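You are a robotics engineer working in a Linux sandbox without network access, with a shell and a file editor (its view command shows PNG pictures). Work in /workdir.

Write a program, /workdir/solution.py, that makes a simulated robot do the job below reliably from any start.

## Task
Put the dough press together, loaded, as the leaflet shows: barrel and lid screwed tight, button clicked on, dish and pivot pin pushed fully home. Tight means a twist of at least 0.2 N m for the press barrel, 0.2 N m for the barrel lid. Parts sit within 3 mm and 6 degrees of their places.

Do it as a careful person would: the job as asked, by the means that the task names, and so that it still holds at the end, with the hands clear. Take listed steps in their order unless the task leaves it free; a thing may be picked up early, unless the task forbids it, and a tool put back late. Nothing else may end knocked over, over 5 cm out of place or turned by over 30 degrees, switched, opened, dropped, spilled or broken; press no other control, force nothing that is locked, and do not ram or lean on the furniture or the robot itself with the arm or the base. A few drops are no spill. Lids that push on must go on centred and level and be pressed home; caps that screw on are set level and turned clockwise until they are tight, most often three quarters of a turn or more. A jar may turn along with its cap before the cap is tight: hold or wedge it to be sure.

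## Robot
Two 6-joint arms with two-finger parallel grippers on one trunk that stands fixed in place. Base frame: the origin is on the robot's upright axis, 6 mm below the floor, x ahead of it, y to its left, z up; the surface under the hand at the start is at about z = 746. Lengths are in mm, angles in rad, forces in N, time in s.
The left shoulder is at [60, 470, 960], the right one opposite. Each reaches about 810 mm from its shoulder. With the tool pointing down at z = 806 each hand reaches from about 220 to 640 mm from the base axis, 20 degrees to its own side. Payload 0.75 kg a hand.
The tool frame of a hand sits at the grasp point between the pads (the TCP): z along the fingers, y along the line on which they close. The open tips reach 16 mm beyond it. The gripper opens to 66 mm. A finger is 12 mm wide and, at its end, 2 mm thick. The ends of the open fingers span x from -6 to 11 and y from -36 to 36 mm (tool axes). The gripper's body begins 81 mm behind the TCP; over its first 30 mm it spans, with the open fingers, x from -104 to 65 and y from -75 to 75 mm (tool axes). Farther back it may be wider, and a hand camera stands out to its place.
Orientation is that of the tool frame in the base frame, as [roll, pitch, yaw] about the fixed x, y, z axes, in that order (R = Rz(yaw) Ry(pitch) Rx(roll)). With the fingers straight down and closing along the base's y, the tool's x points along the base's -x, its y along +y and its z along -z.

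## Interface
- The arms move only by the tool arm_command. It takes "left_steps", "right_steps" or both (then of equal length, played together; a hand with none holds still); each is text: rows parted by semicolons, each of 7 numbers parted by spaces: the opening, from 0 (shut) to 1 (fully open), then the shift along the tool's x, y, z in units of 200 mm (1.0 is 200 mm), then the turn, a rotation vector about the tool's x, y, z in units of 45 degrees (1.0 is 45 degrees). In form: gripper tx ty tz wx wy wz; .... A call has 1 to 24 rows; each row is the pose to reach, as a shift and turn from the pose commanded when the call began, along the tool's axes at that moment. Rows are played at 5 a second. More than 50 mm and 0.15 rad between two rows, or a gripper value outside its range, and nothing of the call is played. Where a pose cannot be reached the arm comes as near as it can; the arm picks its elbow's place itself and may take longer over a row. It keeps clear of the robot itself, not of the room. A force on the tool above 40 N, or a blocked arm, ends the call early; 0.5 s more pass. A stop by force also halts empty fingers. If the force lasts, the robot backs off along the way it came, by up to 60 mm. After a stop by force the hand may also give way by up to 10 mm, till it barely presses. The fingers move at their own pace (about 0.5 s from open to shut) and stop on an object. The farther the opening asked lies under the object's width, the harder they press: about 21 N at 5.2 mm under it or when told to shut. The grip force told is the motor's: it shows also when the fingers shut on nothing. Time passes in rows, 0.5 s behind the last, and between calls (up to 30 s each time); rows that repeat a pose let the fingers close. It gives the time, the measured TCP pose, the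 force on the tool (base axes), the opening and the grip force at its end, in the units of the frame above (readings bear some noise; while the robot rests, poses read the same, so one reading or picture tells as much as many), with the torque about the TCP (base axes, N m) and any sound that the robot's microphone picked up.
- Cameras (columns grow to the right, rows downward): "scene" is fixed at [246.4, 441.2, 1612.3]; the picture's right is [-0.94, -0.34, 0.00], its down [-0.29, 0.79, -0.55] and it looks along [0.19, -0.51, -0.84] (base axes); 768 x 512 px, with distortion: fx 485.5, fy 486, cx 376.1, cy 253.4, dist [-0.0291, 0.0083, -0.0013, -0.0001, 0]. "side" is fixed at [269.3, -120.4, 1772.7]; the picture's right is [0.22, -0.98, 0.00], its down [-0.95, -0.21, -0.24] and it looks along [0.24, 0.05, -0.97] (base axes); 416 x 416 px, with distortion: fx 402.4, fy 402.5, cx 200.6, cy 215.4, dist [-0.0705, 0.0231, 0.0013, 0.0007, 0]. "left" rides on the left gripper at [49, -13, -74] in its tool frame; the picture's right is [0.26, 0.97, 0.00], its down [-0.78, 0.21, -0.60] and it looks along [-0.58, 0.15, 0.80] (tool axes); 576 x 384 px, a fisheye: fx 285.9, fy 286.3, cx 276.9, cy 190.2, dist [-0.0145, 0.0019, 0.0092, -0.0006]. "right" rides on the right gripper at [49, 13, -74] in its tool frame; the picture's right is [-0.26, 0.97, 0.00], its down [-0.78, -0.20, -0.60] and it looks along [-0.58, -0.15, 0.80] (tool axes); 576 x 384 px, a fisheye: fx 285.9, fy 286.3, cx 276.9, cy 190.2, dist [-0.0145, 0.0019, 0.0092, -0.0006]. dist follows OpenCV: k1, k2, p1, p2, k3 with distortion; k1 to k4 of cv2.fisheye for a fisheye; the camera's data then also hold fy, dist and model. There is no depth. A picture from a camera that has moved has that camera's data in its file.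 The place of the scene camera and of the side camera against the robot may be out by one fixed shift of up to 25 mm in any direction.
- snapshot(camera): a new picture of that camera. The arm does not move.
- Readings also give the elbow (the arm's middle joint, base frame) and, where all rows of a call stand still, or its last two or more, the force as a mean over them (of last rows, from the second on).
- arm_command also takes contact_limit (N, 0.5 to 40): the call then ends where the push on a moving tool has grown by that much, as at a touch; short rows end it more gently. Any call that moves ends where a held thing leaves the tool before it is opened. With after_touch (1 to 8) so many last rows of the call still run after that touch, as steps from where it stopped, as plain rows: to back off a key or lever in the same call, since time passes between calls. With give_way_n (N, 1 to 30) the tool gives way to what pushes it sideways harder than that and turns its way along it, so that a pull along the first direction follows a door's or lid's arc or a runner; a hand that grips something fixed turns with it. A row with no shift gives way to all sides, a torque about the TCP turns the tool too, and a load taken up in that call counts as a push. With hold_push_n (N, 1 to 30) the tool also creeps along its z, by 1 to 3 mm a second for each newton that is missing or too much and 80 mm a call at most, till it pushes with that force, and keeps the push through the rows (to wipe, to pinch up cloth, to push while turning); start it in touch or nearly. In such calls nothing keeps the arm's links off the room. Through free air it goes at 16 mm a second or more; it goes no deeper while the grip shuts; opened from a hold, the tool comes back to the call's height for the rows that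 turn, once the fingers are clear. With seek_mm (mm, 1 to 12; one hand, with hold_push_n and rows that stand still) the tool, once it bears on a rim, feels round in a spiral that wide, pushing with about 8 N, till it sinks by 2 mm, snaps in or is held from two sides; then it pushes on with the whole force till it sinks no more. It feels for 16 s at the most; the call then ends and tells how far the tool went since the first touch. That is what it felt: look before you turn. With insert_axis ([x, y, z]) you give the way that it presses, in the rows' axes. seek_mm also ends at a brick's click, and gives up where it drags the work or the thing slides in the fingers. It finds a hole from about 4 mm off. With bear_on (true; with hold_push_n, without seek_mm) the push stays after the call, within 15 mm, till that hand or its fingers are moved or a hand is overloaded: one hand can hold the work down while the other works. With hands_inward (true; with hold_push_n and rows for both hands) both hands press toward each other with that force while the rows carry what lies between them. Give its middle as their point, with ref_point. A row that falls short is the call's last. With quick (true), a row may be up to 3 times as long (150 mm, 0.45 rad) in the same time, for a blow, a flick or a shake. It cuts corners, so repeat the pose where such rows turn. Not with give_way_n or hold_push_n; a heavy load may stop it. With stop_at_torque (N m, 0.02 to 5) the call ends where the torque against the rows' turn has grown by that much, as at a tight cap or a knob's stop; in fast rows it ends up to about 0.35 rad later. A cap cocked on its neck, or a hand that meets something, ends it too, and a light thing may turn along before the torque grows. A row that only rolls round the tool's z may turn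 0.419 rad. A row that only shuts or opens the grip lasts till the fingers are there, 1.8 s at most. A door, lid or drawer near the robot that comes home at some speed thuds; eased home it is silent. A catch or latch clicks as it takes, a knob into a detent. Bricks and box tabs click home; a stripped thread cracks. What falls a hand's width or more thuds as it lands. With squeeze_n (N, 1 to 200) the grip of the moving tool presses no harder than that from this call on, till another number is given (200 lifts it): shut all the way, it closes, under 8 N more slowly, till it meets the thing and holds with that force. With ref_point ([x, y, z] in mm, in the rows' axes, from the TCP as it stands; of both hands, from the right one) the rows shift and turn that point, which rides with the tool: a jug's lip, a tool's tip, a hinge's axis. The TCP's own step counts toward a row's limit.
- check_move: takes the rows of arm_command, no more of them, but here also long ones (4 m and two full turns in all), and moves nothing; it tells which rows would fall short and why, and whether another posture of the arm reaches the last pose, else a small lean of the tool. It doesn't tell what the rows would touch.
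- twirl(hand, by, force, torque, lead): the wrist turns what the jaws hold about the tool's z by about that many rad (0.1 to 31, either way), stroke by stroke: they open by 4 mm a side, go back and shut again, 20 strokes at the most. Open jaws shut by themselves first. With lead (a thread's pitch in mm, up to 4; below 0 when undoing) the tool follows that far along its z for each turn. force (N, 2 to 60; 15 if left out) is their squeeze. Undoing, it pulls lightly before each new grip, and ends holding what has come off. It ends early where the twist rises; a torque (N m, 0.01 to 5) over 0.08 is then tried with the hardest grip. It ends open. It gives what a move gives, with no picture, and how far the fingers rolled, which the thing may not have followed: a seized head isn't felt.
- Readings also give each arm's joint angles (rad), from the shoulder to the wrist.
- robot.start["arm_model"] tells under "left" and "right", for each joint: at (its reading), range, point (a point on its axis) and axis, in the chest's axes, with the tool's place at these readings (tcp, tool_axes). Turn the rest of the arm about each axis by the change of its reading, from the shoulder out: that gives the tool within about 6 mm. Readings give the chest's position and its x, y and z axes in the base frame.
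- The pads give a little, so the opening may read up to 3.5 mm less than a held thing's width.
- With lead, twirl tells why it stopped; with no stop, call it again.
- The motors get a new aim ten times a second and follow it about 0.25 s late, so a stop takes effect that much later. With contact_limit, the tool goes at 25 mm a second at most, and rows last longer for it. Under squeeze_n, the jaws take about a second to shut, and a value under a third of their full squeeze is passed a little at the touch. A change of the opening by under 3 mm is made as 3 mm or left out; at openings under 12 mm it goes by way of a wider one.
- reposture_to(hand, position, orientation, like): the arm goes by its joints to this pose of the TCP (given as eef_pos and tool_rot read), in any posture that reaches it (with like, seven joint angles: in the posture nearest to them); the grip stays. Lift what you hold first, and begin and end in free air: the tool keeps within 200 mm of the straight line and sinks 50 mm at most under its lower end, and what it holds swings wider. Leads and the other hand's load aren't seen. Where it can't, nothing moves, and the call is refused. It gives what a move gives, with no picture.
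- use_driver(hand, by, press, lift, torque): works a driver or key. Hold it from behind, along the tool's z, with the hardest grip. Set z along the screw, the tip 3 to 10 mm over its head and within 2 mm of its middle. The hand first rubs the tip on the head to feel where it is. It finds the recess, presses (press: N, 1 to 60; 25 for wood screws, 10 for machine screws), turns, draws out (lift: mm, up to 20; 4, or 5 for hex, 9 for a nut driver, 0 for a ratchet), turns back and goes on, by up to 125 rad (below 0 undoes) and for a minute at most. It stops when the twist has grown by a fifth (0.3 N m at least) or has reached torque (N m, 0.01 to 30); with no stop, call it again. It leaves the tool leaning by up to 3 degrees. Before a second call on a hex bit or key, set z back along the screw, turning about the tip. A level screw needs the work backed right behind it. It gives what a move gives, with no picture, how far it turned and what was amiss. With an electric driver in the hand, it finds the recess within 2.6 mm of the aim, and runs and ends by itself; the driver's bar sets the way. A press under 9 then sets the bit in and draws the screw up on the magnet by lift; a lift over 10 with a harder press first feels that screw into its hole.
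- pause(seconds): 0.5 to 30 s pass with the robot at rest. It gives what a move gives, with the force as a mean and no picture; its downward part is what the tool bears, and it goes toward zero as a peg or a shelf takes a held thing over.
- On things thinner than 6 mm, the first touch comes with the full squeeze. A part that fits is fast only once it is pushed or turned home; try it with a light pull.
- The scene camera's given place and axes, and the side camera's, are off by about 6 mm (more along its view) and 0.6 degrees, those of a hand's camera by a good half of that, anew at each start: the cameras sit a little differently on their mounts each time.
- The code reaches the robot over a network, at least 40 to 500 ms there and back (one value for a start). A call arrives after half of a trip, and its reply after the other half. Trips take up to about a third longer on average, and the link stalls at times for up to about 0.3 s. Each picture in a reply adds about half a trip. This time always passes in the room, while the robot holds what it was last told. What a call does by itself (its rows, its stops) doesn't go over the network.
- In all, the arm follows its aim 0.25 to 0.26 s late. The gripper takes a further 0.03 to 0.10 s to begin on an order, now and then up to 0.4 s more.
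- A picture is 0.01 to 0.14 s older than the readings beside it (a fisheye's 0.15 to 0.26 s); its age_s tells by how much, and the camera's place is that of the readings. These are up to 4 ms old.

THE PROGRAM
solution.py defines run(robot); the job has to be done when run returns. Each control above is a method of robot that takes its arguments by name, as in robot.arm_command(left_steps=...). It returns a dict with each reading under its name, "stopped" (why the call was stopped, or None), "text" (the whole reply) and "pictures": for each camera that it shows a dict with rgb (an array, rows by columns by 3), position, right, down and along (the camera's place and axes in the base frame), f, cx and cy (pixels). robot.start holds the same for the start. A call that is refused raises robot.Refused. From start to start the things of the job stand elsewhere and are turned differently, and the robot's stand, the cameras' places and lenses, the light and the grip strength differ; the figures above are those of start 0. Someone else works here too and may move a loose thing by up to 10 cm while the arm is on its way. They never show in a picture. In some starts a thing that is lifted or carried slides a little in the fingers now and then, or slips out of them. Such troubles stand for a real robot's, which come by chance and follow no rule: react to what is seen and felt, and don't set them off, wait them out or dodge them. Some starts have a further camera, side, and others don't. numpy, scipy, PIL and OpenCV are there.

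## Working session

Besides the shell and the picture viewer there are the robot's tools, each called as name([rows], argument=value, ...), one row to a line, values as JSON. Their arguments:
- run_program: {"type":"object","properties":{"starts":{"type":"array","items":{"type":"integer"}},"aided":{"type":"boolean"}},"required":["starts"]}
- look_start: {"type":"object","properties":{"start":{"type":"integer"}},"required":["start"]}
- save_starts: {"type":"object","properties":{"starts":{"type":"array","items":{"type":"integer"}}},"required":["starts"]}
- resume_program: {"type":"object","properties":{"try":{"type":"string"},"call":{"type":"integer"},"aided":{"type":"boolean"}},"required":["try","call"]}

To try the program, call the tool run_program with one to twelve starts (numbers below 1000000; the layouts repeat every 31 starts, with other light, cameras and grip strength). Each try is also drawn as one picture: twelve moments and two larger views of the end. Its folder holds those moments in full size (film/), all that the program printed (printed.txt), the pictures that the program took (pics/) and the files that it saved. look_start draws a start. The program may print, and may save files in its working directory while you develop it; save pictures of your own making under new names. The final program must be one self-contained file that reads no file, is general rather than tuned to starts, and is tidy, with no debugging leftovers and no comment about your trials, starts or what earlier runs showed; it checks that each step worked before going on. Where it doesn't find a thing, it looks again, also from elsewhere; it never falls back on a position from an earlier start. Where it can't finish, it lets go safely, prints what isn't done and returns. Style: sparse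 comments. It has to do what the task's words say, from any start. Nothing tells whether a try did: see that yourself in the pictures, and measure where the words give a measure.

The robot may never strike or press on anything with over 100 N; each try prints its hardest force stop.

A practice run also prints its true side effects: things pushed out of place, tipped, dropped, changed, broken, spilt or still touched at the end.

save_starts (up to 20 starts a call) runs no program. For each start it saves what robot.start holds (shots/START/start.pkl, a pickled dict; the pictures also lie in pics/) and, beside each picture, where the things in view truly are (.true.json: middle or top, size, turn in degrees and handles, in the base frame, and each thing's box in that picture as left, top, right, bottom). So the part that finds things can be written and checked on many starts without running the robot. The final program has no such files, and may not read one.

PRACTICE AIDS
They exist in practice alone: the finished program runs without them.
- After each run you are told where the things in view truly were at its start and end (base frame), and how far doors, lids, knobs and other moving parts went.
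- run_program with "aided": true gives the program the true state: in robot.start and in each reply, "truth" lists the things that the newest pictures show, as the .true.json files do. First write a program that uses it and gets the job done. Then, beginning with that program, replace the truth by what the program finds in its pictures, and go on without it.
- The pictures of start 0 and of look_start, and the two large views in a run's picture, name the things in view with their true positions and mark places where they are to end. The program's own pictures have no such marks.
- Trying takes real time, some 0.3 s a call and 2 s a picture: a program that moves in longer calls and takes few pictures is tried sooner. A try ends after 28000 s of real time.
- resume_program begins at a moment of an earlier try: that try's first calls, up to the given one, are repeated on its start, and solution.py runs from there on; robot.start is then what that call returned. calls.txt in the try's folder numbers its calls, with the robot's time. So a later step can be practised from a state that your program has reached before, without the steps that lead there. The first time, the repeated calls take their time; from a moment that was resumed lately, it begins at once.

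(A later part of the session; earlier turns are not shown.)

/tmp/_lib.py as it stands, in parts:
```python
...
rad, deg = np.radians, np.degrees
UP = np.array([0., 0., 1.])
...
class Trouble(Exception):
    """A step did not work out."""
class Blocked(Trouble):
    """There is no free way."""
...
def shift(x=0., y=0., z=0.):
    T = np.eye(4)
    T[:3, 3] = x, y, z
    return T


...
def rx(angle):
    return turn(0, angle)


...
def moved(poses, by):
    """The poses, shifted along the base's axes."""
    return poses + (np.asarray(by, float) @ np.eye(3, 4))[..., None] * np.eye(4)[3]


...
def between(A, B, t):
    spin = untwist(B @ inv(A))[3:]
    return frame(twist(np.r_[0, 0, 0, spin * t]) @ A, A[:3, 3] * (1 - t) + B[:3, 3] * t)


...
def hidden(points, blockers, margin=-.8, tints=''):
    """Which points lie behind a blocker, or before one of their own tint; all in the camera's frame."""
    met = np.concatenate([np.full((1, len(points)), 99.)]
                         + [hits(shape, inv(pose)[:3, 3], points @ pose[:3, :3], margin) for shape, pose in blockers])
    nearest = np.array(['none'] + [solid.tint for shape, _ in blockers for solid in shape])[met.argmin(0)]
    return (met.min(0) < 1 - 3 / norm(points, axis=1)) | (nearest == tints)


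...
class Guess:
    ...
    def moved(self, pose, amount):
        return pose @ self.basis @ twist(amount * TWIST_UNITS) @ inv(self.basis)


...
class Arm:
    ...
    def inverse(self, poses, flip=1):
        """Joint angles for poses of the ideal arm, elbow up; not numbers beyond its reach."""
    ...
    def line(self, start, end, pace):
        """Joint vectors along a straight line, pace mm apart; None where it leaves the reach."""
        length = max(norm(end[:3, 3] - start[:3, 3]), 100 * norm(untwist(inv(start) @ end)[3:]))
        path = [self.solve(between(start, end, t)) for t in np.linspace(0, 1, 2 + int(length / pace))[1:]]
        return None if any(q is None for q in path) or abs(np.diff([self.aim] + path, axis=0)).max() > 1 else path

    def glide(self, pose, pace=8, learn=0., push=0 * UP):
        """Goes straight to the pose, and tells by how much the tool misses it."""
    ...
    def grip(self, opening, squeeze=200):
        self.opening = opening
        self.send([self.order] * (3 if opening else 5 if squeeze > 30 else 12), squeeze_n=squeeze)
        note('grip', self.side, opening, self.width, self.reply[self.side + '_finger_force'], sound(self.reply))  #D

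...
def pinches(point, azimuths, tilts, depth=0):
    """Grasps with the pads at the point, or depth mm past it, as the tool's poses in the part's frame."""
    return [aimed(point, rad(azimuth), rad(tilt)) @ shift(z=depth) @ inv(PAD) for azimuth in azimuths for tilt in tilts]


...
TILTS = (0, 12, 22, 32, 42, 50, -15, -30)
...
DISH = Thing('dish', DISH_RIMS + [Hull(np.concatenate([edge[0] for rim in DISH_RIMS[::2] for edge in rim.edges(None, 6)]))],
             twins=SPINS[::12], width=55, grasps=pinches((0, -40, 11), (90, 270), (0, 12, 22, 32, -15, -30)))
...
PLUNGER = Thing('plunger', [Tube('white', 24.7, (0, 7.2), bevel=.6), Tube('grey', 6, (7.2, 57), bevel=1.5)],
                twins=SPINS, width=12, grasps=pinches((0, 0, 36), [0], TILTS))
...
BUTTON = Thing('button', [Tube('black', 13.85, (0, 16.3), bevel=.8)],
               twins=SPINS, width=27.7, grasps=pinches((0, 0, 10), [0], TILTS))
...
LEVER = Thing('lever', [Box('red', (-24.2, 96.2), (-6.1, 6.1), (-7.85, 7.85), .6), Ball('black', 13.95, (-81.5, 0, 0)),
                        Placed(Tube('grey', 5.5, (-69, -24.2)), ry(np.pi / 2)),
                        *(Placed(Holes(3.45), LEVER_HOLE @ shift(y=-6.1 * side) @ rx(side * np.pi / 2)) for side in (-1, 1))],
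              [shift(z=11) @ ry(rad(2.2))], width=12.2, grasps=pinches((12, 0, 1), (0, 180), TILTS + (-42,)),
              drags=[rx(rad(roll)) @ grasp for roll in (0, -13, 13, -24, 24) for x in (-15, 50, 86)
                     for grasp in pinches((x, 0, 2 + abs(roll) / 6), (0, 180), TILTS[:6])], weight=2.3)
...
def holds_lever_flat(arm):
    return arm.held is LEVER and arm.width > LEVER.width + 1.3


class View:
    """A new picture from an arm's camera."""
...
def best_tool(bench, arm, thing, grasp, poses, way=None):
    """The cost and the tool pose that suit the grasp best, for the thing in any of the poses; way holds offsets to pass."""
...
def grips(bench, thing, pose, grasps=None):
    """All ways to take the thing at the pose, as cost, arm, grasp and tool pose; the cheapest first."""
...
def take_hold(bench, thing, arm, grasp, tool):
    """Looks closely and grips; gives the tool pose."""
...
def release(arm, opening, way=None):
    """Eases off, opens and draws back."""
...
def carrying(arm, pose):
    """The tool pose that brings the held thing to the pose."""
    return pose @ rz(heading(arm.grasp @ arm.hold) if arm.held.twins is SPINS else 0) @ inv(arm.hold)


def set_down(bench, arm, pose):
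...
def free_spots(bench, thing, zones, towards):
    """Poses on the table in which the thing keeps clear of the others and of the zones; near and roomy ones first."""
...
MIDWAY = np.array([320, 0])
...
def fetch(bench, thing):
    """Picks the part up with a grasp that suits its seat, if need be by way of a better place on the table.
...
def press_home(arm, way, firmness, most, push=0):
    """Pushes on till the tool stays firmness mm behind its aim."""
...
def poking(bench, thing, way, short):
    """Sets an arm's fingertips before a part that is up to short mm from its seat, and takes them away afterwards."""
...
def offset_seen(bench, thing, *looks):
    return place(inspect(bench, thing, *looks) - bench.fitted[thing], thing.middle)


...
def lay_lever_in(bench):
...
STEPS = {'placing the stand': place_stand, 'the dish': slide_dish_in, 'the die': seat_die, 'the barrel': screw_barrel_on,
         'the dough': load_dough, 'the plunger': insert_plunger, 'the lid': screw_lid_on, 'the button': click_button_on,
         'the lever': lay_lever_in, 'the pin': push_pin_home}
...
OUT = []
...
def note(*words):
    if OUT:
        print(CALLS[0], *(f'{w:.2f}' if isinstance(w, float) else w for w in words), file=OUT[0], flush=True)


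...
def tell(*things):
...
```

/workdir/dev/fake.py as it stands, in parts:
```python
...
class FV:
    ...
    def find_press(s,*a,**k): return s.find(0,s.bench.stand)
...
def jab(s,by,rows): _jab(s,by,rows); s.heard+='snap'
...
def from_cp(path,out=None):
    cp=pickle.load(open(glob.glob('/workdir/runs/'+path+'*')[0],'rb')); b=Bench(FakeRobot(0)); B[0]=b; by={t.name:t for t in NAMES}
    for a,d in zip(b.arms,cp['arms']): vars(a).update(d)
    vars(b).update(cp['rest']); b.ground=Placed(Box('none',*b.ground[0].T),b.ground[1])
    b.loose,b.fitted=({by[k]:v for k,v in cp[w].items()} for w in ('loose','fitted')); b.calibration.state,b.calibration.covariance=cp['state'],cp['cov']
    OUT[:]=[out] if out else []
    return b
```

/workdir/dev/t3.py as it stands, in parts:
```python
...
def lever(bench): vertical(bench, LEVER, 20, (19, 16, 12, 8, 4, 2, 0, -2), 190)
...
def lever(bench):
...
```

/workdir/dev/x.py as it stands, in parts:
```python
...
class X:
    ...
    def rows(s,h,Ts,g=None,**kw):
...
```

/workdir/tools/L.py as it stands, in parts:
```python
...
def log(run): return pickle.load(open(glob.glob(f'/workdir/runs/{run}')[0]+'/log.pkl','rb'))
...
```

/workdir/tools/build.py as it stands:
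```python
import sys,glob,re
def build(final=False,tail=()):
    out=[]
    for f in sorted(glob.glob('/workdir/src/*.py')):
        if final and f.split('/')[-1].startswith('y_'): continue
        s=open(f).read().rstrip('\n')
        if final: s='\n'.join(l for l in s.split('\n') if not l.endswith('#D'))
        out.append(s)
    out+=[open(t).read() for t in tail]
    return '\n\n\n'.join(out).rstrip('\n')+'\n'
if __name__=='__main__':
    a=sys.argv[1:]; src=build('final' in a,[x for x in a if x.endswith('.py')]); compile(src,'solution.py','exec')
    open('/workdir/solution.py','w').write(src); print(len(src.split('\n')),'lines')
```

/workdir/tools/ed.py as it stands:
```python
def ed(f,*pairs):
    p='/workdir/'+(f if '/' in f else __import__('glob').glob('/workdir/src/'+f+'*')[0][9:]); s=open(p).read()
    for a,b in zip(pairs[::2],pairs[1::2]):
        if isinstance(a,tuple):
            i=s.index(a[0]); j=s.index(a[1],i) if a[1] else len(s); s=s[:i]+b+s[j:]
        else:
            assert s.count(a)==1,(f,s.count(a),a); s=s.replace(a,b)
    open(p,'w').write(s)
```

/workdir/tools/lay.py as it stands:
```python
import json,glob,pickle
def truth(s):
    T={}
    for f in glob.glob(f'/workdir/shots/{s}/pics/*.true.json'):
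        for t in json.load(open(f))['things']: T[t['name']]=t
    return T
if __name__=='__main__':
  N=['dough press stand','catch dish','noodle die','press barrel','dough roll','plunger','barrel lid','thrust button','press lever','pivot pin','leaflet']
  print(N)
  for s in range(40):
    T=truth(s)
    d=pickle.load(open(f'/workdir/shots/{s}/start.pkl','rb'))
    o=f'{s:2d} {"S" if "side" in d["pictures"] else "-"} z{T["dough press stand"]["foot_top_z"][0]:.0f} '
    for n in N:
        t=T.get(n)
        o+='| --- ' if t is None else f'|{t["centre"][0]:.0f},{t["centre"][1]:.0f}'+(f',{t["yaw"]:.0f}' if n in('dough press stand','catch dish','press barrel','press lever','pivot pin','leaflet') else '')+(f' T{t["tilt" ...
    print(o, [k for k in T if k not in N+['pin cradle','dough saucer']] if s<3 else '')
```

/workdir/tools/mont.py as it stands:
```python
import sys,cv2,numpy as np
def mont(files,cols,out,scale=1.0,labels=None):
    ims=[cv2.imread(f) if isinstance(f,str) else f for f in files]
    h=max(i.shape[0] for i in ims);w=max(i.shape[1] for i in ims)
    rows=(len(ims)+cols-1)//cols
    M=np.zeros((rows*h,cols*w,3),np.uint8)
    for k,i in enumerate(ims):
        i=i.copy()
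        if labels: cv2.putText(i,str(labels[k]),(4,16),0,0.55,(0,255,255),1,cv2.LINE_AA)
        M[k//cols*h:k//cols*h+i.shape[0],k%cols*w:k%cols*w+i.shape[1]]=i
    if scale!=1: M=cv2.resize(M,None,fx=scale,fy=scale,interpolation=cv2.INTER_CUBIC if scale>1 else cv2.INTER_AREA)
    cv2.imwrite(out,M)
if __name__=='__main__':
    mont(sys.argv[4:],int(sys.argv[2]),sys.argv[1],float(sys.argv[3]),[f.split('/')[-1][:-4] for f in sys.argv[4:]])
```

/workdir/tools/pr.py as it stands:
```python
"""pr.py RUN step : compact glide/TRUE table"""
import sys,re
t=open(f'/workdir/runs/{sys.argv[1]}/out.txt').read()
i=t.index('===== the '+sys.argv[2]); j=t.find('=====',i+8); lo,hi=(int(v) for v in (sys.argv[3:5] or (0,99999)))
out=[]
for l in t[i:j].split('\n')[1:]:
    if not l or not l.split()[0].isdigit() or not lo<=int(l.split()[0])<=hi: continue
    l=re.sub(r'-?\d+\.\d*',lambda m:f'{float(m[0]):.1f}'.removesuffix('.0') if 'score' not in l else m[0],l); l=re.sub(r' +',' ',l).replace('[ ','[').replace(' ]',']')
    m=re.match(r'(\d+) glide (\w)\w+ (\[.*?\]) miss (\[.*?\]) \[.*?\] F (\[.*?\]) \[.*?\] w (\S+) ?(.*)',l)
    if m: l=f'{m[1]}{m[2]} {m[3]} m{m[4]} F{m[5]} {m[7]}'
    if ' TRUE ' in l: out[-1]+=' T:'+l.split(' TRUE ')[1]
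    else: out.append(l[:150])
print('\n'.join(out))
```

```bash
cd /workdir && cat > dev/levers.py <<'EOF'
import re,glob,sys,numpy as np
A=lambda s:np.array(s.split(),float)
for d in sorted(sum((glob.glob('/workdir/runs/'+g) for g in sys.argv[1].split(',')),[])):
    t=open(d+'/out.txt').read()
    for m in re.finditer(r'glide \w+ \[([^\]]*)\] miss \[([^\]]*)\][^\n]*\n\d+ feed [^\n]*\n\d+ TRUE lever[^\n]*\n((?:\d+ glide[^\n]*\n\d+ TRUE lever[^\n]*\n){4,8})\d+ grip[^\n]*\n[^\n]*\n\d+ TRUE lever \[([^\]]*)\]',t):
        G=re.findall(r'glide \w+ \[([^\]]*)\] miss \[([^\]]*)\] \[[^\]]*\] F \[([^\]]*)\][^\n]*\n\d+ TRUE lever \[([^\]]*)\]',m[3])
        F=A(G[0][2]); w=-F*[1,1,0]/np.linalg.norm(F[:2])
        print(d[-7:],'last %.1f |'%(-A(m[2])@w),' | '.join('m%.1f F%.0f x%.1f'%(-A(g[1])@w,-A(g[2])@w,A(g[3])[0]) for g in G[:2]),'end',A(m[4])[0])
EOF
python3 dev/levers.py '054*,055*,056*'
```

```text
start42 last -0.0 | m2.1 F14 x-15.1 | m1.7 F16 x-14.5 end -14.5
start45 last 1.0 | m1.4 F17 x-14.7 | m2.2 F6 x-14.7 end -15.1
start46 last -0.4 | m1.3 F16 x-14.8 | m1.2 F14 x-14.8 end -14.8
start47 last 0.6 | m1.3 F20 x-14.5 | m2.2 F24 x-15.3 end -14.7
start48 last 0.6 | m1.6 F21 x-15.3 | m2.2 F22 x-15.3 end -16.3
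start49 last -0.0 | m2.1 F18 x-15.2 | m2.3 F16 x-14.4 end -14.4
start50 last 0.4 | m0.8 F20 x-15.6 | m1.5 F26 x-15.6 end -17.0
start51 last 0.5 | m2.0 F15 x-15.1 | m2.6 F18 x-15.1 end -15.5
start52 last 0.4 | m1.7 F16 x-14.8 | m1.9 F15 x-14.3 end -14.3
start54 last 0.1 | m1.2 F12 x-14.9 | m2.0 F20 x-14.9 end -14.9
start55 last -0.6 | m2.0 F18 x-15.2 | m2.5 F20 x-15.1 end -16.1
start56 last -0.1 | m1.3 F16 x-14.5 | m2.1 F11 x-14.5 end -15.4
start57 last -0.5 | m0.3 F14 x-14.2 | m0.6 F11 x-14.2 end -14.2
start58 last -0.2 | m1.3 F20 x-14.1 | m2.3 F23 x-14.1 end -14.9
start59 last 0.3 | m1.4 F13 x-15.2 | m1.7 F18 x-14.9 end -14.5
start60 last -1.8 | m2.1 F19 x-15.0 | m3.1 F23 x-15.0 end -15.0
start61 last -0.5 | m0.4 F11 x-15.5 | m0.6 F3 x-15.5 end -15.8
start63 last 0.3 | m1.2 F13 x-14.6 | m2.0 F13 x-14.1 end -15.0
start64 last 0.6 | m1.9 F18 x-14.8 | m2.6 F18 x-14.8 end -14.8
start65 last -1.9 | m0.5 F16 x-14.2 | m0.8 F17 x-14.2 end -15.3
start66 last -0.0 | m2.7 F24 x-14.3 | m3.3 F25 x-14.0 end -15.0
start69 last 1.0 | m2.6 F18 x-15.7 | m2.9 F22 x-14.3 end -15.7
start70 last -0.2 | m2.7 F19 x-15.1 | m3.3 F19 x-14.9 end -15.9
start62 last -1.4 | m1.1 F15 x-14.5 | m1.5 F22 x-15.0 end -15.0
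start67 last 0.8 | m2.0 F13 x-15.3 | m2.6 F18 x-15.3 end -15.3
start71 last 0.3 | m0.6 F17 x-14.1 | m0.9 F18 x-14.3 end -14.3
start72 last 4.0 | m3.2 F16 x-32.6 | m2.7 F11 x-32.8 end -28.2
start72 last 0.4 | m0.3 F13 x-22.2 | m0.2 F11 x-20.8 end -20.8
start73 last 0.6 | m-0.1 F16 x-14.4 | m0.8 F15 x-14.9 end -14.9
start74 last -0.2 | m1.7 F14 x-14.9 | m0.6 F-7 x-15.6 end -14.7
start75 last -1.1 | m1.8 F17 x-15.4 | m2.5 F20 x-15.4 end -15.0
start80 last -0.5 | m2.0 F19 x-14.5 | m1.8 F24 x-14.4 end -14.5
start83 last 2.6 | m4.4 F21 x-19.7 | m1.8 F21 x-15.2 end -14.4
start84 last -0.4 | m1.9 F19 x-14.4 | m1.4 F9 x-14.4 end -14.4
start93 last -0.1 | m1.7 F17 x-14.4 | m2.3 F21 x-14.8 end -15.8
```

```bash
cd /workdir && cat > dev/finals.py <<'EOF'
import re,glob,sys,numpy as np
np.set_printoptions(precision=1,suppress=True,linewidth=200)
A=lambda s:np.array(s.split(),float)
for d in sorted(sum((glob.glob('/workdir/runs/'+g) for g in sys.argv[1].split(',')),[])):
    t=open(d+'/out.txt').read(); f=t[t.rfind('FINAL'):]
    F={m[1]:(A(m[2]),int(m[3]),int(m[4]),A(m[5])) for m in re.finditer(r'TRUE (\w+) \[(.*?)\] yaw (\S+) tilt (\S+) \[(.*?)\]',f)}
    d0=re.findall(r'SEEN dish \[(.*?)\].*\n\d+ TRUE dish \[(.*?)\]',t)
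    g=lambda k,fn:fn(*F[k]) if k in F else '-'
    print(d[-7:].strip('_')[5:],'dish',A(d0[-1][0])[1].round(1),A(d0[-1][1])[1],'>',g('dish',lambda c,y,t,z:f'{c[0]:.0f} {c[1]} {y%180}'),'| but',g('button',lambda c,y,t,z:f'{z[0]:.0f} t{t}'),'plu',g('plunger',lambda c,y,t,z:f'{z[0]:.0f}'),'lev',g('lever',lambda c,y,t,z:f'{c[0]:.0f} {c[2]:.0f} y{y} t{t}'),'pin',g('pin',lambda c,y,t,z:f'{c[1]} y{y}'))
EOF
python3 dev/finals.py '052*,054*,055*,056*'
```

```text
28 dish -0.4 -20.5 > 2 -22.7 0 | but 168 t0 plu 117 lev -15 192 y0 t1 pin -6.0 y-2
29 dish -0.5 -22.3 > 1 -21.8 0 | but 167 t0 plu 118 lev -15 192 y-1 t1 pin -6.3 y-3
32 dish -0.2 -20.4 > -1 -21.9 0 | but 167 t0 plu 118 lev -16 192 y0 t1 pin -5.0 y-3
33 dish -0.0 -20.5 > -0 -21.0 0 | but 169 t0 plu 119 lev -16 193 y0 t0 pin -5.5 y-2
34 dish -0.1 -20.9 > 2 -21.5 0 | but 168 t0 plu 119 lev -15 192 y0 t1 pin -4.6 y-1
36 dish 0.0 -21.2 > -0 -20.8 0 | but 167 t0 plu 118 lev -16 192 y0 t1 pin -4.5 y-2
37 dish 0.0 -20.8 > 0 -21.9 0 | but 167 t0 plu 118 lev -15 192 y0 t1 pin -5.8 y-2
40 dish -0.3 -21.1 > 0 -21.4 0 | but 169 t0 plu 120 lev -15 193 y1 t0 pin -5.1 y-2
41 dish -0.1 -22.2 > -1 -21.3 0 | but 168 t0 plu 119 lev -16 192 y-1 t1 pin -6.5 y-3
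43 dish 0.0 -21.3 > 2 -21.1 0 | but 168 t0 plu 119 lev -16 192 y-1 t1 pin -5.9 y-3
44 dish -0.1 -21.1 > -1 -22.1 0 | but 168 t0 plu 119 lev -16 192 y0 t1 pin -4.8 y0
53 dish -0.0 -21.6 > -0 -21.2 0 | but 165 t0 plu 116 lev -16 189 y0 t3 pin -5.7 y-1
42 dish 0.2 -21.2 > -1 -21.3 0 | but 169 t0 plu 120 lev -16 194 y0 t0 pin -6.8 y-2
45 dish -0.6 -21.5 > 2 -24.2 0 | but 167 t0 plu 118 lev -16 191 y0 t1 pin -5.9 y0
46 dish -0.1 -20.5 > 1 -21.3 0 | but 168 t0 plu 119 lev -15 192 y1 t0 pin -5.8 y-1
47 dish -0.9 -21.7 > -2 -20.8 0 | but 167 t0 plu 118 lev -16 192 y0 t1 pin -5.8 y-2
48 dish -0.4 -21.1 > -0 -21.0 0 | but 168 t0 plu 119 lev -15 193 y-1 t1 pin -5.9 y-3
49 dish -0.7 -21.3 > 1 -22.0 1 | but 167 t0 plu 118 lev -15 192 y1 t1 pin -4.7 y0
50 dish 0.5 -20.8 > -0 -21.5 0 | but 168 t0 plu 119 lev -16 192 y0 t1 pin -5.4 y-1
51 dish -0.4 -20.5 > 1 -21.1 0 | but 168 t0 plu 119 lev -16 192 y0 t1 pin -5.0 y-3
52 dish -0.3 -21.8 > 0 -21.5 0 | but 168 t0 plu 118 lev -15 192 y-1 t1 pin -6.1 y-2
54 dish -0.6 -21.2 > -1 -22.1 0 | but 167 t0 plu 118 lev -16 191 y-1 t1 pin -6.5 y-4
55 dish 0.1 -21.7 > 0 -21.0 0 | but 167 t0 plu 118 lev -16 192 y0 t1 pin -5.0 y-1
56 dish -0.5 -21.1 > 1 -21.2 0 | but 167 t0 plu 118 lev -16 192 y0 t1 pin -5.8 y-2
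57 dish -0.4 -22.0 > 0 -21.4 179 | but 168 t0 plu 119 lev -15 192 y-1 t1 pin -5.9 y-4
58 dish 0.0 -21.9 > -0 -21.1 0 | but 168 t0 plu 119 lev -16 193 y0 t0 pin -4.8 y-2
59 dish -0.4 -21.3 > 1 -23.7 0 | but 167 t0 plu 118 lev -16 192 y-1 t1 pin -6.9 y-4
60 dish -0.3 -21.3 > 1 -21.6 0 | but 167 t0 plu 118 lev -16 191 y0 t1 pin -5.4 y-3
61 dish -0.1 -21.6 > 1 -21.1 0 | but 167 t0 plu 118 lev -15 192 y0 t1 pin -6.4 y-4
62 dish -0.6 -22.2 > -1 -21.8 179 | but 169 t0 plu 120 lev 167 11 y-101 t2 pin 47.9 y-37
63 dish 0.1 -21.8 > -0 -21.1 0 | but 168 t0 plu 119 lev -16 192 y-1 t1 pin -5.8 y-3
64 dish 0.2 -21.1 > -2 -21.2 0 | but 168 t0 plu 119 lev -16 193 y0 t1 pin -5.5 y-2
65 dish -0.1 -21.4 > -0 -21.2 1 | but 169 t0 plu 119 lev -15 193 y0 t0 pin -4.7 y-3
66 dish -0.6 -21.5 > 1 -21.4 0 | but 167 t0 plu 118 lev -16 192 y-1 t1 pin -5.7 y-4
69 dish -0.1 -21.6 > -1 -21.2 0 | but 167 t0 plu 118 lev -16 191 y-1 t1 pin -6.1 y-3
70 dish -0.1 -21.6 > -0 -22.0 0 | but 168 t0 plu 119 lev -16 192 y0 t1 pin -5.6 y-1
62 dish -0.5 -21.6 > 1 -22.3 0 | but 168 t0 plu 118 lev -15 192 y0 t1 pin -5.4 y-2
67 dish -0.4 -21.6 > 2 -22.2 0 | but 167 t0 plu 118 lev -15 191 y0 t1 pin -5.7 y-2
68 dish -1.1 -20.7 > -1 -21.8 0 | but 168 t0 plu 119 lev -109 10 y-49 t90 pin -287.9 y-48
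71 dish -0.3 -21.8 > -0 -22.0 0 | but 170 t0 plu 120 lev -16 194 y0 t0 pin -5.9 y-3
72 dish -0.1 -22.0 > 0 -21.6 0 | but 168 t0 plu 119 lev -21 193 y0 t1 pin -124.7 y5
73 dish 0.2 -21.2 > -1 -21.3 0 | but 168 t0 plu 119 lev -16 193 y0 t1 pin -5.9 y-3
74 dish -0.1 -22.0 > 2 -23.4 0 | but 168 t0 plu 119 lev -16 192 y0 t1 pin -5.5 y-4
75 dish -0.3 -21.9 > -2 -21.4 0 | but 170 t0 plu 119 lev -15 194 y0 t0 pin -6.2 y-2
80 dish -0.6 -21.3 > -0 -22.0 0 | but 167 t0 plu 118 lev -16 192 y0 t1 pin -5.0 y-2
83 dish -0.0 -21.8 > 0 -21.6 0 | but 168 t0 plu 118 lev -16 192 y0 t1 pin -5.5 y0
84 dish -0.4 -22.0 > -1 -28.2 0 | but 168 t0 plu 119 lev -16 192 y-3 t1 pin -5.3 y-3
93 dish -0.4 -21.9 > -0 -21.6 0 | but 167 t0 plu 118 lev -16 192 y0 t1 pin -5.2 y-2
```

```bash
cd /workdir && python3 dev/pins.py '054_start45,055_start59,056_start74,052_start28,056_start71'; python3 tools/pr.py 056_start74 pin 708 730 | cut -c1-130
```

```text
052_start28 left yaw -71 at [420. 111.] bearing of way 82 lever [-15.4   1.7 192. ] 1
    -42/-0/2/0 -39/-0/-2/0 -36/10/4/0 -33/10/9/0 -30/11/8/0 -28/11/7/0 -27/12/7/0 -27/-3/-4/0 -24/13/8/0 -21/13/8/0 -17/12/9/0 -11/11/9/0 -8/13/10/0 -5/13/10/0 -6/19/9/5 -6/-1/3/5
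054_start45 right yaw -31 at [397.  68.] bearing of way 10 lever [-15.1  -0.7 192. ] 0
    -41/-0/12/0 -35/1/18/0 -30/1/17/0 -25/1/18/0 -20/1/18/0 -14/1/19/0 -8/0/20/0 -7/3/24/1 -7/2/25/8 -7/-1/11/8
055_start59 left yaw -72 at [417. 119.] bearing of way 80 lever [-14.5   0.7 193. ] 0
    -42/1/-1/0 -37/9/6/0 -36/13/9/0 -36/-3/-6/0 -34/17/11/0 -34/-2/-5/0 -30/16/11/0 -27/18/11/0 -22/16/10/0 -18/16/9/0 -13/16/10/0 -9/16/11/0 -5/17/10/0 -7/18/11/6 -7/-0/3/6
056_start71 right yaw -78 at [397.  42.] bearing of way -48 lever [-14.3  -0.2 194. ] 0
    -41/2/9/0 -35/5/11/0 -30/5/13/0 -25/5/13/0 -20/6/10/0 -15/5/15/0 -10/5/16/0 -5/6/16/0 -6/10/18/5 -6/-0/8/5
056_start74 right yaw -110 at [430.  45.] bearing of way -85 lever [-14.7   0.6 193. ] 1
    -40/-2/2/0 -35/9/6/0 -32/11/7/0 -30/12/7/0 -25/10/7/0 -22/10/8/0 -19/11/6/0 -16/11/5/0 -14/12/6/0 -12/12/7/0 -8/11/8/0 -5/11/8/0 -6/14/10/10 -6/-1/3/10
708r [349.1 1.9 939.6] m[-0.2 0 -0.6] F[-5 -11.8 -2.6] 
709r [351 1.2 939.6] m[0.7 -0.5 0] F[-6.6 -11.1 -1.7]  T:pin [72.5 -40 193] yaw 0 tilt 89 [180 207]
710r [356 -0.4 939.6] m[0.4 0 0.1] F[-10.7 -12.7 -1] 
710 feed 30.4 [0 0.1 0.1] [0 0 0] T:pin [71.7 -35 193] yaw 0 tilt 89 [180 207]
711r [360.6 -2 939.6] m[-1.1 0.9 0.1] F[-11.2 -10.9 -0.3] 
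711 feed 27.3 [0.1 0.4 -0] [0 0 0] T:pin [71.6 -31.8 194] yaw 0 tilt 89 [180 207]
712r [363.5 -3 939.6] m[-1.8 1.1 0.2] F[-11.5 -11 -0.5] 
712 feed 24.8 [0.1 0.4 0.1] [0 0 0] T:pin [71.9 -29.6 194] yaw 0 tilt 89 [180 207]
713r [365.8 -3.8 939.6] m[-0.5 0.8 0.2] F[-12.7 -14 -1.9] 
713 feed 21.1 [0.1 0.4 0.1] [0 0 0] T:pin [71.5 -25.5 194] yaw 0 tilt 89 [180 207]
714r [369.4 -5 939.6] m[-0.8 0.6 0.1] F[-12.2 -11.1 -0.6] 
714 feed 17.5 [0 0.1 0.1] [0 0 0] T:pin [71.4 -22.3 194] yaw 0 tilt 89 [180 207]
715r [372.7 -6.2 939.6] m[-1.3 0.2 0.2] F[-10.2 -9.4 0.3] 
715 feed 14.4 [-0.1 -0.3 0.2] [0 0 0] T:pin [72.2 -18.8 194] yaw 0 tilt 89 [180 207]
716r [375.7 -7.2 939.6] m[-0.8 1 0.3] F[-5.1 -0.5 2.2] 
716 feed 10.9 [0.2 0.5 0.4] [0 0 0] T:pin [71.2 -16 194] yaw 0 tilt 89 [180 207]
717r [379 -8.3 939.6] m[-2 1.2 0.1] F[-9.4 -7.7 -0.8] 
717 feed 8.7 [0.2 0.5 0.2] [0 0 0] T:pin [71.5 -13.8 194] yaw 0 tilt 89 [180 207]
718r [381.1 -9 939.6] m[-2.2 1.2 0] F[-9.7 -7.5 -0.3] 
718 feed 6.7 [0.2 0.5 0.1] [0 0 0] T:pin [71.7 -11.6 194] yaw 0 tilt 89 [180 207]
719r [383 -9.7 939.6] m[-1.4 1 -0.4] F[-12.4 -11 0.1] 
719 feed 3.8 [0.2 0.5 -0.3] [0 0 0] T:pin [71.6 -8.4 194] yaw 0 tilt 89 [180 207]
720r [385.7 -10.6 939.6] m[-1.3 0.7 0.3] F[-11.1 -7.1 0.5] 
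720 feed 0.8 [0.1 0.2 0.3] [0 0 0] T:pin [71.5 -5.2 194] yaw 0 tilt 89 [180 207]
721r [388.1 -11.4 939.6] m[5 -2.7 0.1] F[-14 -11.5 -2.1] 
723 grip right 37.5 37.4 0.1 
724r [374.2 -8.4 959.7] m[1.4 -0.7 -0.8] F[-0.2 0.2 -4.4]  T:pin [71.5 -5.5 194] yaw -4 tilt 89 [180 208]
725 travel right [366.6 -16.1 1038.8] q [1 0.8 0.4 -0 1.9 0.8] vias 0 miss [0.3 1.1 -1.2] w 66 
726 fit ['stand'] score 0.80 n 340 moved [4.62 -3.56 0.1] [-0.14 0. 3.36]
726 fit ['pin'] score 0.91 n 33 moved [-0.01 0.68 -0.07] [-0.02 -0.08 -0.74]
726 SEEN pin [-0.7 -0.2 -0.1] [0.1 -0 -0.7] 0.9 T:pin [71.5 -5.5 194] yaw -4 tilt 89 [180 208] T:stand [435 43.2 734] -106 tilt 0
727 CHECKPOINT push_pin_home 1491.6 cpu 87.6
728 travel right [380 -440 964.1] q [0.1 -0.2 2.1 -0 1.1 0.1] vias 0 miss [-0.9 1.2 -1.1] w 66 
729 FINAL T:stand [435 43.2 734] -106 tilt 0 T:dish [1.8 -23.4 24] yaw -180 tilt 0 [15 32] T:die [0.5 -0.9 73] yaw -15 tilt 0 [65 
```

```bash
cd /workdir
python3 dev/pins.py '052*,054*,055*,056*' | awk 'NR%2==1{printf "%s %s b%s ", substr($1,10), substr($2,1,1), $11} NR%2==0{print $(NF-3),$(NF-2),$(NF-1),$NF}'; sed -n 1,30p dev/pins.py
```

```text
28 l b82 -8/13/10/0 -5/13/10/0 -6/19/9/5 -6/-1/3/5
29 r b-100 -9/13/7/1 -6/13/7/1 -6/15/7/9 -6/-1/-0/9
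32 r b15 -7/-1/16/0 -5/0/22/2 -5/2/21/6 -5/-2/7/6
33 r b-23 -10/1/16/0 -5/1/20/0 -6/4/20/4 -5/-2/7/4
34 r b-73 -13/6/9/0 -6/6/9/0 -5/15/12/2 -5/-1/3/2
36 r b25 -9/1/18/0 -5/2/21/0 -5/4/22/4 -5/-2/6/4
37 r b2 -8/1/19/0 -4/2/21/1 -6/2/20/7 -6/-2/5/7
40 r b-55 -9/4/10/0 -5/6/12/0 -5/9/16/5 -5/-1/3/5
41 r b-40 -8/3/16/0 -5/5/18/0 -6/7/21/7 -6/-1/4/7
43 r b-82 -11/20/11/2 -7/18/12/2 -5/15/11/10 -5/-0/4/10
44 r b-36 -13/2/17/0 -5/3/17/0 -5/7/17/1 -5/-1/13/1
53 r b-17 -11/2/19/0 -6/2/20/0 -6/4/18/4 -6/-0/12/4
42 r b-32 -9/1/11/0 -6/2/17/2 -6/4/18/7 -6/-2/9/7
45 r b10 -8/0/20/0 -7/3/24/1 -7/2/25/8 -7/-1/11/8
46 r b2 -9/1/20/0 -6/1/20/0 -6/4/22/3 -6/-1/9/3
47 r b5 -11/1/20/0 -5/2/22/0 -5/4/22/3 -5/-1/6/3
48 r b-58 -11/6/11/0 -5/5/12/0 -6/11/17/5 -6/-1/5/5
49 r b-10 -12/-0/15/0 -6/-1/15/0 -5/3/20/1 -5/-2/-1/1
50 r b-4 -12/2/19/0 -7/1/18/0 -5/2/20/3 -5/-2/6/3
51 r b18 -6/1/21/0 -6/1/24/5 -5/3/23/7 -5/-1/10/7
52 r b-28 -10/3/21/0 -6/3/22/0 -6/4/22/5 -6/-2/9/5
54 r b8 -8/0/15/0 -6/2/21/1 -7/3/21/6 -7/-1/0/6
55 r b-73 -9/12/11/1 -7/11/12/3 -6/14/14/6 -7/-2/1/6
56 r b17 -7/1/18/0 -5/2/17/0 -6/2/24/7 -6/-0/10/7
57 r b-80 -8/14/9/0 -5/14/12/0 -6/13/8/11 -6/-0/3/11
58 r b11 -8/-1/18/0 -5/1/22/1 -5/3/15/5 -5/-2/8/5
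59 l b80 -9/16/11/0 -5/17/10/0 -7/18/11/6 -7/-0/3/6
60 r b-71 -10/12/12/0 -7/14/14/0 -6/11/14/10 -6/-1/1/10
61 r b-83 -8/13/7/0 -7/14/8/0 -6/14/10/11 -6/-1/5/11
  b -1.1 193. ] 1
0 - b -0.6 192. ] 1
0 - b-6/-1/7/4 2.7 192. ] 1
0 - b-11/13/13/0 -1.2 193. ] 0
0 - b-19/17/10/0 0.9 191. ] 1
/0 - b 2.1 192. ] 1
0 - b-18/6/16/0 1.8 193. ] 1
0 - b-6/0/9/7 -0.7 192. ] 1
0 - b import sys,re; sys.path.insert(0,'/workdir/tools')
from L import *
b=Bench(FakeRobot(0)); A={'left':b.left,'right':b.right}
for d in sorted(sum((glob.glob('/workdir/runs/'+g) for g in sys.argv[1].split(',')),[])):
    run=d.split('/')[-1]; T={}; rows=[]; S0=None
    for l in log(run):
        if l[0]=='snap': T.update(l[9]); continue
        if l[0]!='move': continue
        _,side,before,orders,q,r=l; a=A[side]; T.update({t['name']:t for t in r.get('truth',[])})
        if 'pivot pin' not in T or 'dough press stand' not in T: continue
        S=true_poses(T)[STAND]; p=place(inv(S),T['pivot pin']['centre'])
        if abs(p[0]-72)<5 and abs(p[2]-194)<5 and p[1]>-42.5 and 15<r[side+'_gripper_width']<20:
            if S0 is None: S0=S; print(run,side,'yaw',round(deg(heading(S))),'at',S[:2,3].round(),'bearing of way',round(deg(wrap(heading(S)+np.pi/2-q[0]))),'lever',place(inv(S),T['press lever']['centre']).round(1),T['press lever']['tilt'])
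            lag=(a.links(orders[-1]-a.lag(q,np.sign(orders[-1]-q)))[-1]-a.links(q)[-1])[:3,3]@S[:3,1]
            rows.append('%.0f/%.0f/%.0f/%.0f'%(p[1],lag,-np.array(r[side+'_contact_force'])@S[:3,1],(place(S,(72,0,0))-place(S0,(72,0,0)))@S[:3,1]))
        elif rows and len(sys.argv)<3: break
    print('   ',' '.join(rows[:int(os.environ.get('N',22))]))awk: cmd. line:1: (FILENAME=- FNR=76) fatal: attempt to access field -3
Exception ignored on flushing sys.stdout:
BrokenPipeError: [Errno 32] Broken pipe
```

```bash
cd /workdir && cat > dev/buttons.py <<'EOF'
import sys,re; sys.path.insert(0,'/workdir/tools')
from L import *
for d in sorted(sum((glob.glob('/workdir/runs/'+g) for g in sys.argv[1].split(',')),[])):
    run=d.split('/')[-1]; T={}; rows=[]
    for l in log(run):
        if l[0]!='move': continue
        r=l[5]; T={t['name']:t for t in r.get('truth',[])}
        if 'thrust button' in T and 'plunger' in T and 'dough press stand' in T:
            z=T['dough press stand']['foot_top_z'][0]; b,p=T['thrust button'],T['plunger']
            if b['foot_top_z'][0]-p['foot_top_z'][0]<56 and b['foot_top_z'][0]-z>150:
                s='%d/%.1f%s'%(p['foot_top_z'][0]-z,(sum(b['foot_top_z'])+b['centre'][2]-sum(p['foot_top_z'])-p['centre'][2])/3,'*'+r['heard'] if r.get('heard') else '')
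                if not rows or rows[-1]!=s: rows.append(s)
    print(run[-2:],' '.join(rows[-9:]))
EOF
python3 dev/buttons.py '056*'
```

```text
62 120/28.7 119/29.0 119/28.7 119/29.0 119/28.7 119/29.0 119/28.7 119/29.0 118/29.0
67 122/32.0 118/30.0 119/30.0 119/29.0*snap 119/29.0 119/28.7 118/29.0 118/28.7 118/29.0
68 119/30.0 119/28.7*snap 119/28.7
71 119/30.3 118/30.3*snap 120/29.7 119/30.0 120/29.7 119/30.0 118/30.0 118/30.3 120/29.7
72 120/28.7 119/28.7 118/29.0 120/29.0 120/28.7 120/29.0 119/29.3 119/28.7 119/29.0
73 121/32.7 119/29.7 119/30.0 120/28.7*snap 120/29.0 120/28.7 119/29.0 119/28.7 119/29.0
74 119/28.7 119/29.0 119/28.7 119/29.0 119/28.7 119/29.0 119/28.7 119/29.0 119/28.7
75 119/29.7*snap 119/30.3 118/30.3 118/30.0 119/30.0 118/30.0 118/29.7 118/30.0 119/30.3
80 119/29.0 120/28.7 119/29.0 119/28.7 118/29.0 118/28.7 118/29.0 118/28.7 118/29.0
83 120/29.0 119/28.7 118/28.7 118/29.0 118/28.7 119/28.7 119/29.0 119/28.7 118/29.0
84 118/29.0 119/29.0 119/28.7 118/29.0 119/29.0 119/28.7 118/29.0 119/29.0 119/28.7
93 118/29.0 119/28.7 118/29.0 119/28.7 119/29.0 119/28.7 118/29.0 118/28.7 118/29.0
```

```bash
cd /workdir && ls runs/056_start75 | head -30; sed -i 's/rows\[-9:\]/rows[:12]/' dev/buttons.py; python3 dev/buttons.py '056_start71,056_start75,056_start62,056_start80'; python3 tools/pr.py 056_start75 button 545 560 | cut -c1-140;  grep -n "^55[0-9]" runs/056_start75/calls.txt | cut -c1-150
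```

```text
calls.txt
cp_198_place_stand.pkl
cp_233_slide_dish_in.pkl
cp_259_seat_die.pkl
cp_366_screw_barrel_on.pkl
cp_391_load_dough.pkl
cp_426_insert_plunger.pkl
cp_528_screw_lid_on.pkl
cp_559_click_button_on.pkl
cp_617_lay_lever_in.pkl
cp_645_push_pin_home.pkl
film
film.png
log.pkl
out.txt
pics
printed.txt
solution.py
62 124/30.0 121/30.0 119/29.0*snap 120/28.7 119/29.0 119/28.7 119/29.0 119/28.7 119/29.0 119/28.7 119/29.0 118/29.0
71 124/31.0 121/30.3 121/30.0 119/30.3 118/30.3*snap 120/29.7 119/30.0 120/29.7 119/30.0 118/30.0 118/30.3 120/29.7
75 119/31.0 119/30.3 119/30.0 119/29.7*snap 119/30.3 118/30.3 118/30.0 119/30.0 118/30.0 118/29.7 118/30.0 119/30.3
80 119/33.7 119/30.0 119/29.0*snap 119/29.0 120/28.7 119/29.0 119/28.7 118/29.0 118/28.7 118/29.0 118/28.7 118/29.0
546 grip right 45.7 45.4 0 
547r [418.7 47.1 1006.2] m[0.2 0.2 2] F[-8.6 -13.8 -4.6]  T:button [-0.6 0.5 178] yaw 32 tilt 1 [170 187]
548 travel right [331.7 -1.8 980.4] q [1.2 0.3 1.7 -0.9 0.6 1.2] vias 0 miss [1.3 1.4 3.6] w 66 
549 fit ['stand'] score 0.92 n 158 moved [-0.68 0.57 -0.2] [0.05 0.09 -0.1]
549 fit ['button'] score 0.97 n 45 moved [0.32 0.01 0.2] [-0.14 -0.62 -0.]
549 SEEN button [0.1 0.2 0.2] [0.5 -0.4 -0] 1 T:button [-0.6 0.5 178] yaw 32 tilt 1 [170 187] T:stand [413.9 48.2 749] -62 tilt 0
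550 travel right [380 -440 978.5] q [0.1 -0.2 2.1 -0 1.1 0.1] vias 0 miss [1.8 -0.2 2.8] w 66 
551 travel left [422.3 48.6 993.3] q [-0.9 0.6 0.9 0.1 1.4 -0.1] vias 0 miss [-0.2 0.9 -2.8] w 32.6 
552 fit ['stand'] score 0.90 n 316 moved [-0.93 0.16 1.12] [-0.04 -0.03 0.33]
553l [421.2 48.9 976.4] m[0 -0.2 2.2] F[8.9 -10.6 1.1] 
554l [421.2 48.9 964.4] m[-0.4 -0.8 2.5] F[6.6 -9.1 2] 
555l [421.2 48.9 954.4] m[-0.6 -0.6 -0.8] F[1 -1.6 6.3] 
556 JAB 32 snap T:plunger [0.3 0 147] yaw -4 tilt 0 [119 176]
557l [421.2 48.9 959.4] m[-0.9 1.5 2] F[-0.9 0.3 -4.5] 
558l [422.3 48.6 993.3] m[0.5 1.5 0.2] F[-1.7 0.5 -4.1] 
559 CHECKPOINT click_button_on 1096.5 cpu 69.8
559 
550:550 1082.0 s arm_command
551:551 1085.6 s arm_command
552:552 1085.8 s snapshot
553:553 1087.7 s arm_command
554:554 1089.4 s arm_command
555:555 1091.1 s arm_command
556:556 1092.6 s arm_command
557:557 1093.9 s arm_command
558:558 1095.6 s arm_command
559:559 1096.5 s arm_command
```

```bash
cd /workdir && python3 - <<'EOF'
import sys; sys.path.insert(0,'tools')
from ed import ed
ed('k_',('def roll_lever_over(','def lay_lever_in'),'''def rolling(bench, pose):
    """The cost, half the turn and the grip with which the lever can be twisted by its round rod."""
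    rods = pinches((-46, 0, 0), (0, 180), TILTS[:4], -2)
    return min(((cost + best_tool(bench, arm, LEVER, grasp, [pose @ roll @ roll])[0], roll, arm, grasp, tool) for roll in rx(rad([-34, 34]))
                for cost, arm, grasp, tool in grips(bench, LEVER, pose, [roll.T @ rod for rod in rods])), key=first, default=[np.inf])


def roll_lever_over(bench, arm):
    """Lays the held lever down where there is room, and stands it on a narrow face."""
    spots = (spot for spot in free_spots(bench, LEVER, [], MIDWAY + bench.whim)
             if best_tool(bench, arm, LEVER, inv(arm.hold), [spot])[0] < 4 and rolling(bench, spot)[0] < 12)
    spot = min(itertools.islice(spots, 6), key=lambda spot: rolling(bench, spot)[0], default=None)
    if spot is None:
        raise Blocked('the lever cannot be rolled over')
    _, roll, roller, grasp, tool = rolling(bench, spot)
    set_down(bench, arm, spot)
    take_hold(bench, LEVER, roller, grasp, tool)
    for turn in (roll, roll @ roll):
        roller.glide(shift(z=3) @ bench.loose[LEVER] @ turn @ grasp)
    release(roller, 24)


def fetch_lever(bench):
    for _ in range(3):
        arm, seat = fetch(bench, LEVER)
        if not holds_lever_flat(arm):
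            return arm, seat
        roll_lever_over(bench, arm)
    raise Trouble('the lever lies on its side')


''',
'''        for along, height in ((3, 4), (4, 2), (4, 0), (3, -3)):
            arm.glide(moved(tool, along * way + height * UP), 2)
''','''        for along in range(3, 15, 2):
            if -arm.glide(moved(tool, along * way + 4 * UP), 2) @ way > 1.5:
                break
            tell(LEVER)  #D
        for more, height in ((.5, 2), (.5, 0), (-.5, -3)):
            arm.glide(moved(tool, (along + more) * way + height * UP), 2)
''',
'''        press_home(arm, way, 7, 4, 10)
''','''        fit = View(bench, arm).find_press((6, 6, 2, .4, .4, 6))
        note('DEPTH', (carrying(arm, fit.world @ seat) - arm.tool())[:3, 3] @ way)  #D
        if fit.score > .6 and (carrying(arm, fit.world @ seat) - arm.tool())[:3, 3] @ way > 18:
            raise Trouble('the stand gave way to the pin')
''',
'(.7, 4, .7, 1, .1, 1)','(1, 6, .8, 2, .1, 4)',
'''def slide_dish_in(bench):
''','''def dish_is_home(bench, within):
    return abs(offset_seen(bench, DISH, (2, 6, 1, .5, .5, 2), (15, 28, 5, 40))[1:]).max() < within


def slide_dish_in(bench):
''',
'if abs(offset_seen(bench, DISH, (2, 6, 1, .5, .5, 2), (15, 28, 5))[1:]).max() < 1.3:','if dish_is_home(bench, 1.3):',
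'''    raise Trouble('the pin does not go home')
''','''    raise Trouble('the pin does not go home')


def check_dish(bench):
    """The work on the press can shake the dish out a little."""
    if DISH not in bench.fitted or not dish_is_home(bench, 1.7):
        slide_dish_in(bench)
''')
ed('m_',"'the pin': push_pin_home}","'the pin': push_pin_home, 'the last look at the dish': check_dish}")
EOF
cat > dev/t_but.py <<'EOF'
def probe(bench):
    with poking(bench, BUTTON, -UP, 5) as arm:
        for depth in (20, 26, 32, 32):
            arm.heard = ''
            arm.jab(-depth * UP, 1)
            bench.robot.snapshot(camera='scene')
            note('JAB', depth, arm.heard); tell(PLUNGER, BUTTON)
    lay_lever_in(bench)
STEPS['the lever'] = probe
EOF
python3 tools/build.py dev/t_run.py dev/t_but.py && python3 dev/plan_all.py 9 12 && cat > /tmp/a.py <<'EOF'
import sys; sys.path.insert(0,'/workdir/dev')
from fake import *
import io
for f in sorted(glob.glob('/workdir/runs/05[456]*/cp_*push_pin*')):
    o=io.StringIO(); b=from_cp(f[14:],o)
    try: slide_dish_in(b); r='ok'
    except Trouble as e: r=str(e)
    print(f[23:25],r,end='; ')
b=from_cp('056_start68/cp_628',sys.stdout); OUT[:]=[]; arm,seat=fetch(b,LEVER); t=time.time(); roll_lever_over(b,arm); print(time.time()-t,b.loose[LEVER][:3,3])
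EOF
python3 /tmp/a.py
```

```text
2392 lines
9 ok 8+18s sim 689 [368 -24 -98] S S . dis(l-0 0.1) die(l-22 0.3) <bar bar(l45 0.8) ~bar bar(l-135 0.8) dou(l-12 0.2) plu(l-12 0.2) lid(r-12 0.2) but(l-22 0.2) lev(r15 0.5) pin(r-12 0.3)
12 ok 19+18s sim 815 [ 425   39 -105] S ~die ~bar ~lid S . dis(l-12 0.1) die(l15 0.3) bar(l-135 0.7) ~bar bar(l45 0.7) dou(l-12 0.1) plu(l-12 0.1) ~lid lid(l-12 0.1) but(r-22 0.5) ~lev lev(l-12 0.2) pin(r-12 0.3)
42 ok; 45 ok; 46 ok; 47 ok; 48 ok; 49 ok; 50 ok; 51 ok; 52 ok; 54 ok; 55 ok; 56 ok; 57 ok; 58 ok; 59 ok; 60 ok; 61 ok; 63 ok; 64 ok; 65 ok; 66 ok; 69 ok; 70 ok; 62 ok; 67 ok; 71 ok; 73 ok; 74 ok; 75 ok; 80 ok; 83 ok; 93 ok; Traceback (most recent call last):
  File "/tmp/a.py", line 9, in <module>
    b=from_cp('056_start68/cp_628',sys.stdout); OUT[:]=[]; arm,seat=fetch(b,LEVER); t=time.time(); roll_lever_over(b,arm); print(time.time()-t,b.loose[LEVER][:3,3])
                                                                                                   ~~~~~~~~~~~~~~~^^^^^^^
  File "/tmp/_lib.py", line 1910, in roll_lever_over
    roller.glide(shift(z=3) @ bench.loose[LEVER] @ turn @ grasp)
    ~~~~~~~~~~~~^^^^^^^^^^^^^^^^^^^^^^^^^^^^^^^^^^^^^^^^^^^^^^^^
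  File "/tmp/_lib.py", line 774, in glide
    raise Trouble(f'a pose is beyond the {self.side} arm')
L.Trouble: a pose is beyond the left arm
```

```bash
cd /workdir && cat > /tmp/a.py <<'EOF'
import sys; sys.path.insert(0,'/workdir/dev')
from fake import *
b=from_cp('056_start68/cp_628',sys.stdout); OUT[:]=[]; arm,seat=fetch(b,LEVER); t=time.time()
try: roll_lever_over(b,arm)
except Trouble as e: print(e)
c,roll,a,g,tool=rolling(b,b.loose[LEVER]); print(c,time.time()-t)
for t in np.linspace(0,1,7): print(a.inverse(between(tool,b.loose[LEVER]@roll@roll@g,t)))
EOF
python3 /tmp/a.py
```

```text
a pose is beyond the left arm
8.49192537071304 4.85783052444458
[-0.76  0.81  1.48  0.1   1.48 -1.8 ]
[-0.78  0.69  1.66  0.15  1.24 -1.88]
[-0.81  0.58  1.84  0.22  0.99 -1.98]
[-0.84  0.48  2.01  0.35  0.75 -2.15]
[-0.88  0.42  2.17  0.62  0.54 -2.48]
[-0.92  0.39  2.31  1.19  0.41 -3.11]
[-0.97  0.41  2.43  1.86  0.49  2.42]
```

```bash
cd /workdir && python3 - <<'EOF'
import sys; sys.path.insert(0,'tools')
from ed import ed
ed('k_',"[roll.T @ rod for rod in rods])), key=first, default=[np.inf])","""[roll.T @ rod for rod in rods])
                if arm.line(tool, pose @ roll @ roll @ grasp, 8)), key=first, default=[np.inf])""")
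EOF
python3 tools/build.py dev/t_run.py dev/t_but.py; cat > dev/roll.py <<'EOF'
import sys; sys.path.insert(0,'/workdir/dev')
from fake import *
for f in sorted(glob.glob('/workdir/runs/05[56]*/cp_*click*')):
    b=from_cp(f[14:]); t=time.time()
    try: arm,seat=fetch(b,LEVER); roll_lever_over(b,arm); c=rolling(b,b.loose[LEVER])[0]; fetch(b,LEVER); r='ok %.1f'%c
    except Trouble as e: r=str(e)
    print(f[23:25],r,'%.0fs'%(time.time()-t),end='; ',flush=True)
EOF
python3 dev/roll.py
```

```text
2393 lines
57 ok 5.9 9s; 58 ok 5.8 10s; 59 ok 5.8 10s; 60 the lever cannot be rolled over 4s; 61 ok 6.0 11s; 62 ok 5.8 11s; 63 ok 5.8 17s; 64 ok 5.8 10s; 65 the lever is out of reach 0s; 66 ok 5.8 9s; 69 ok 5.8 8s; 70 the lever cannot be rolled over 12s; 62 ok 5.8 6s; 67 ok 5.8 9s; 68 ok 5.8 11s; 71 the lever cannot be rolled over 4s; 72 ok 5.8 9s; 73 ok 6.3 10s; 74 ok 5.8 11s; 75 ok 5.8 7s; 80 ok 5.8 8s; 83 ok 5.9 8s; 84 ok 5.8 9s; 93 ok 5.8 6s; 
```

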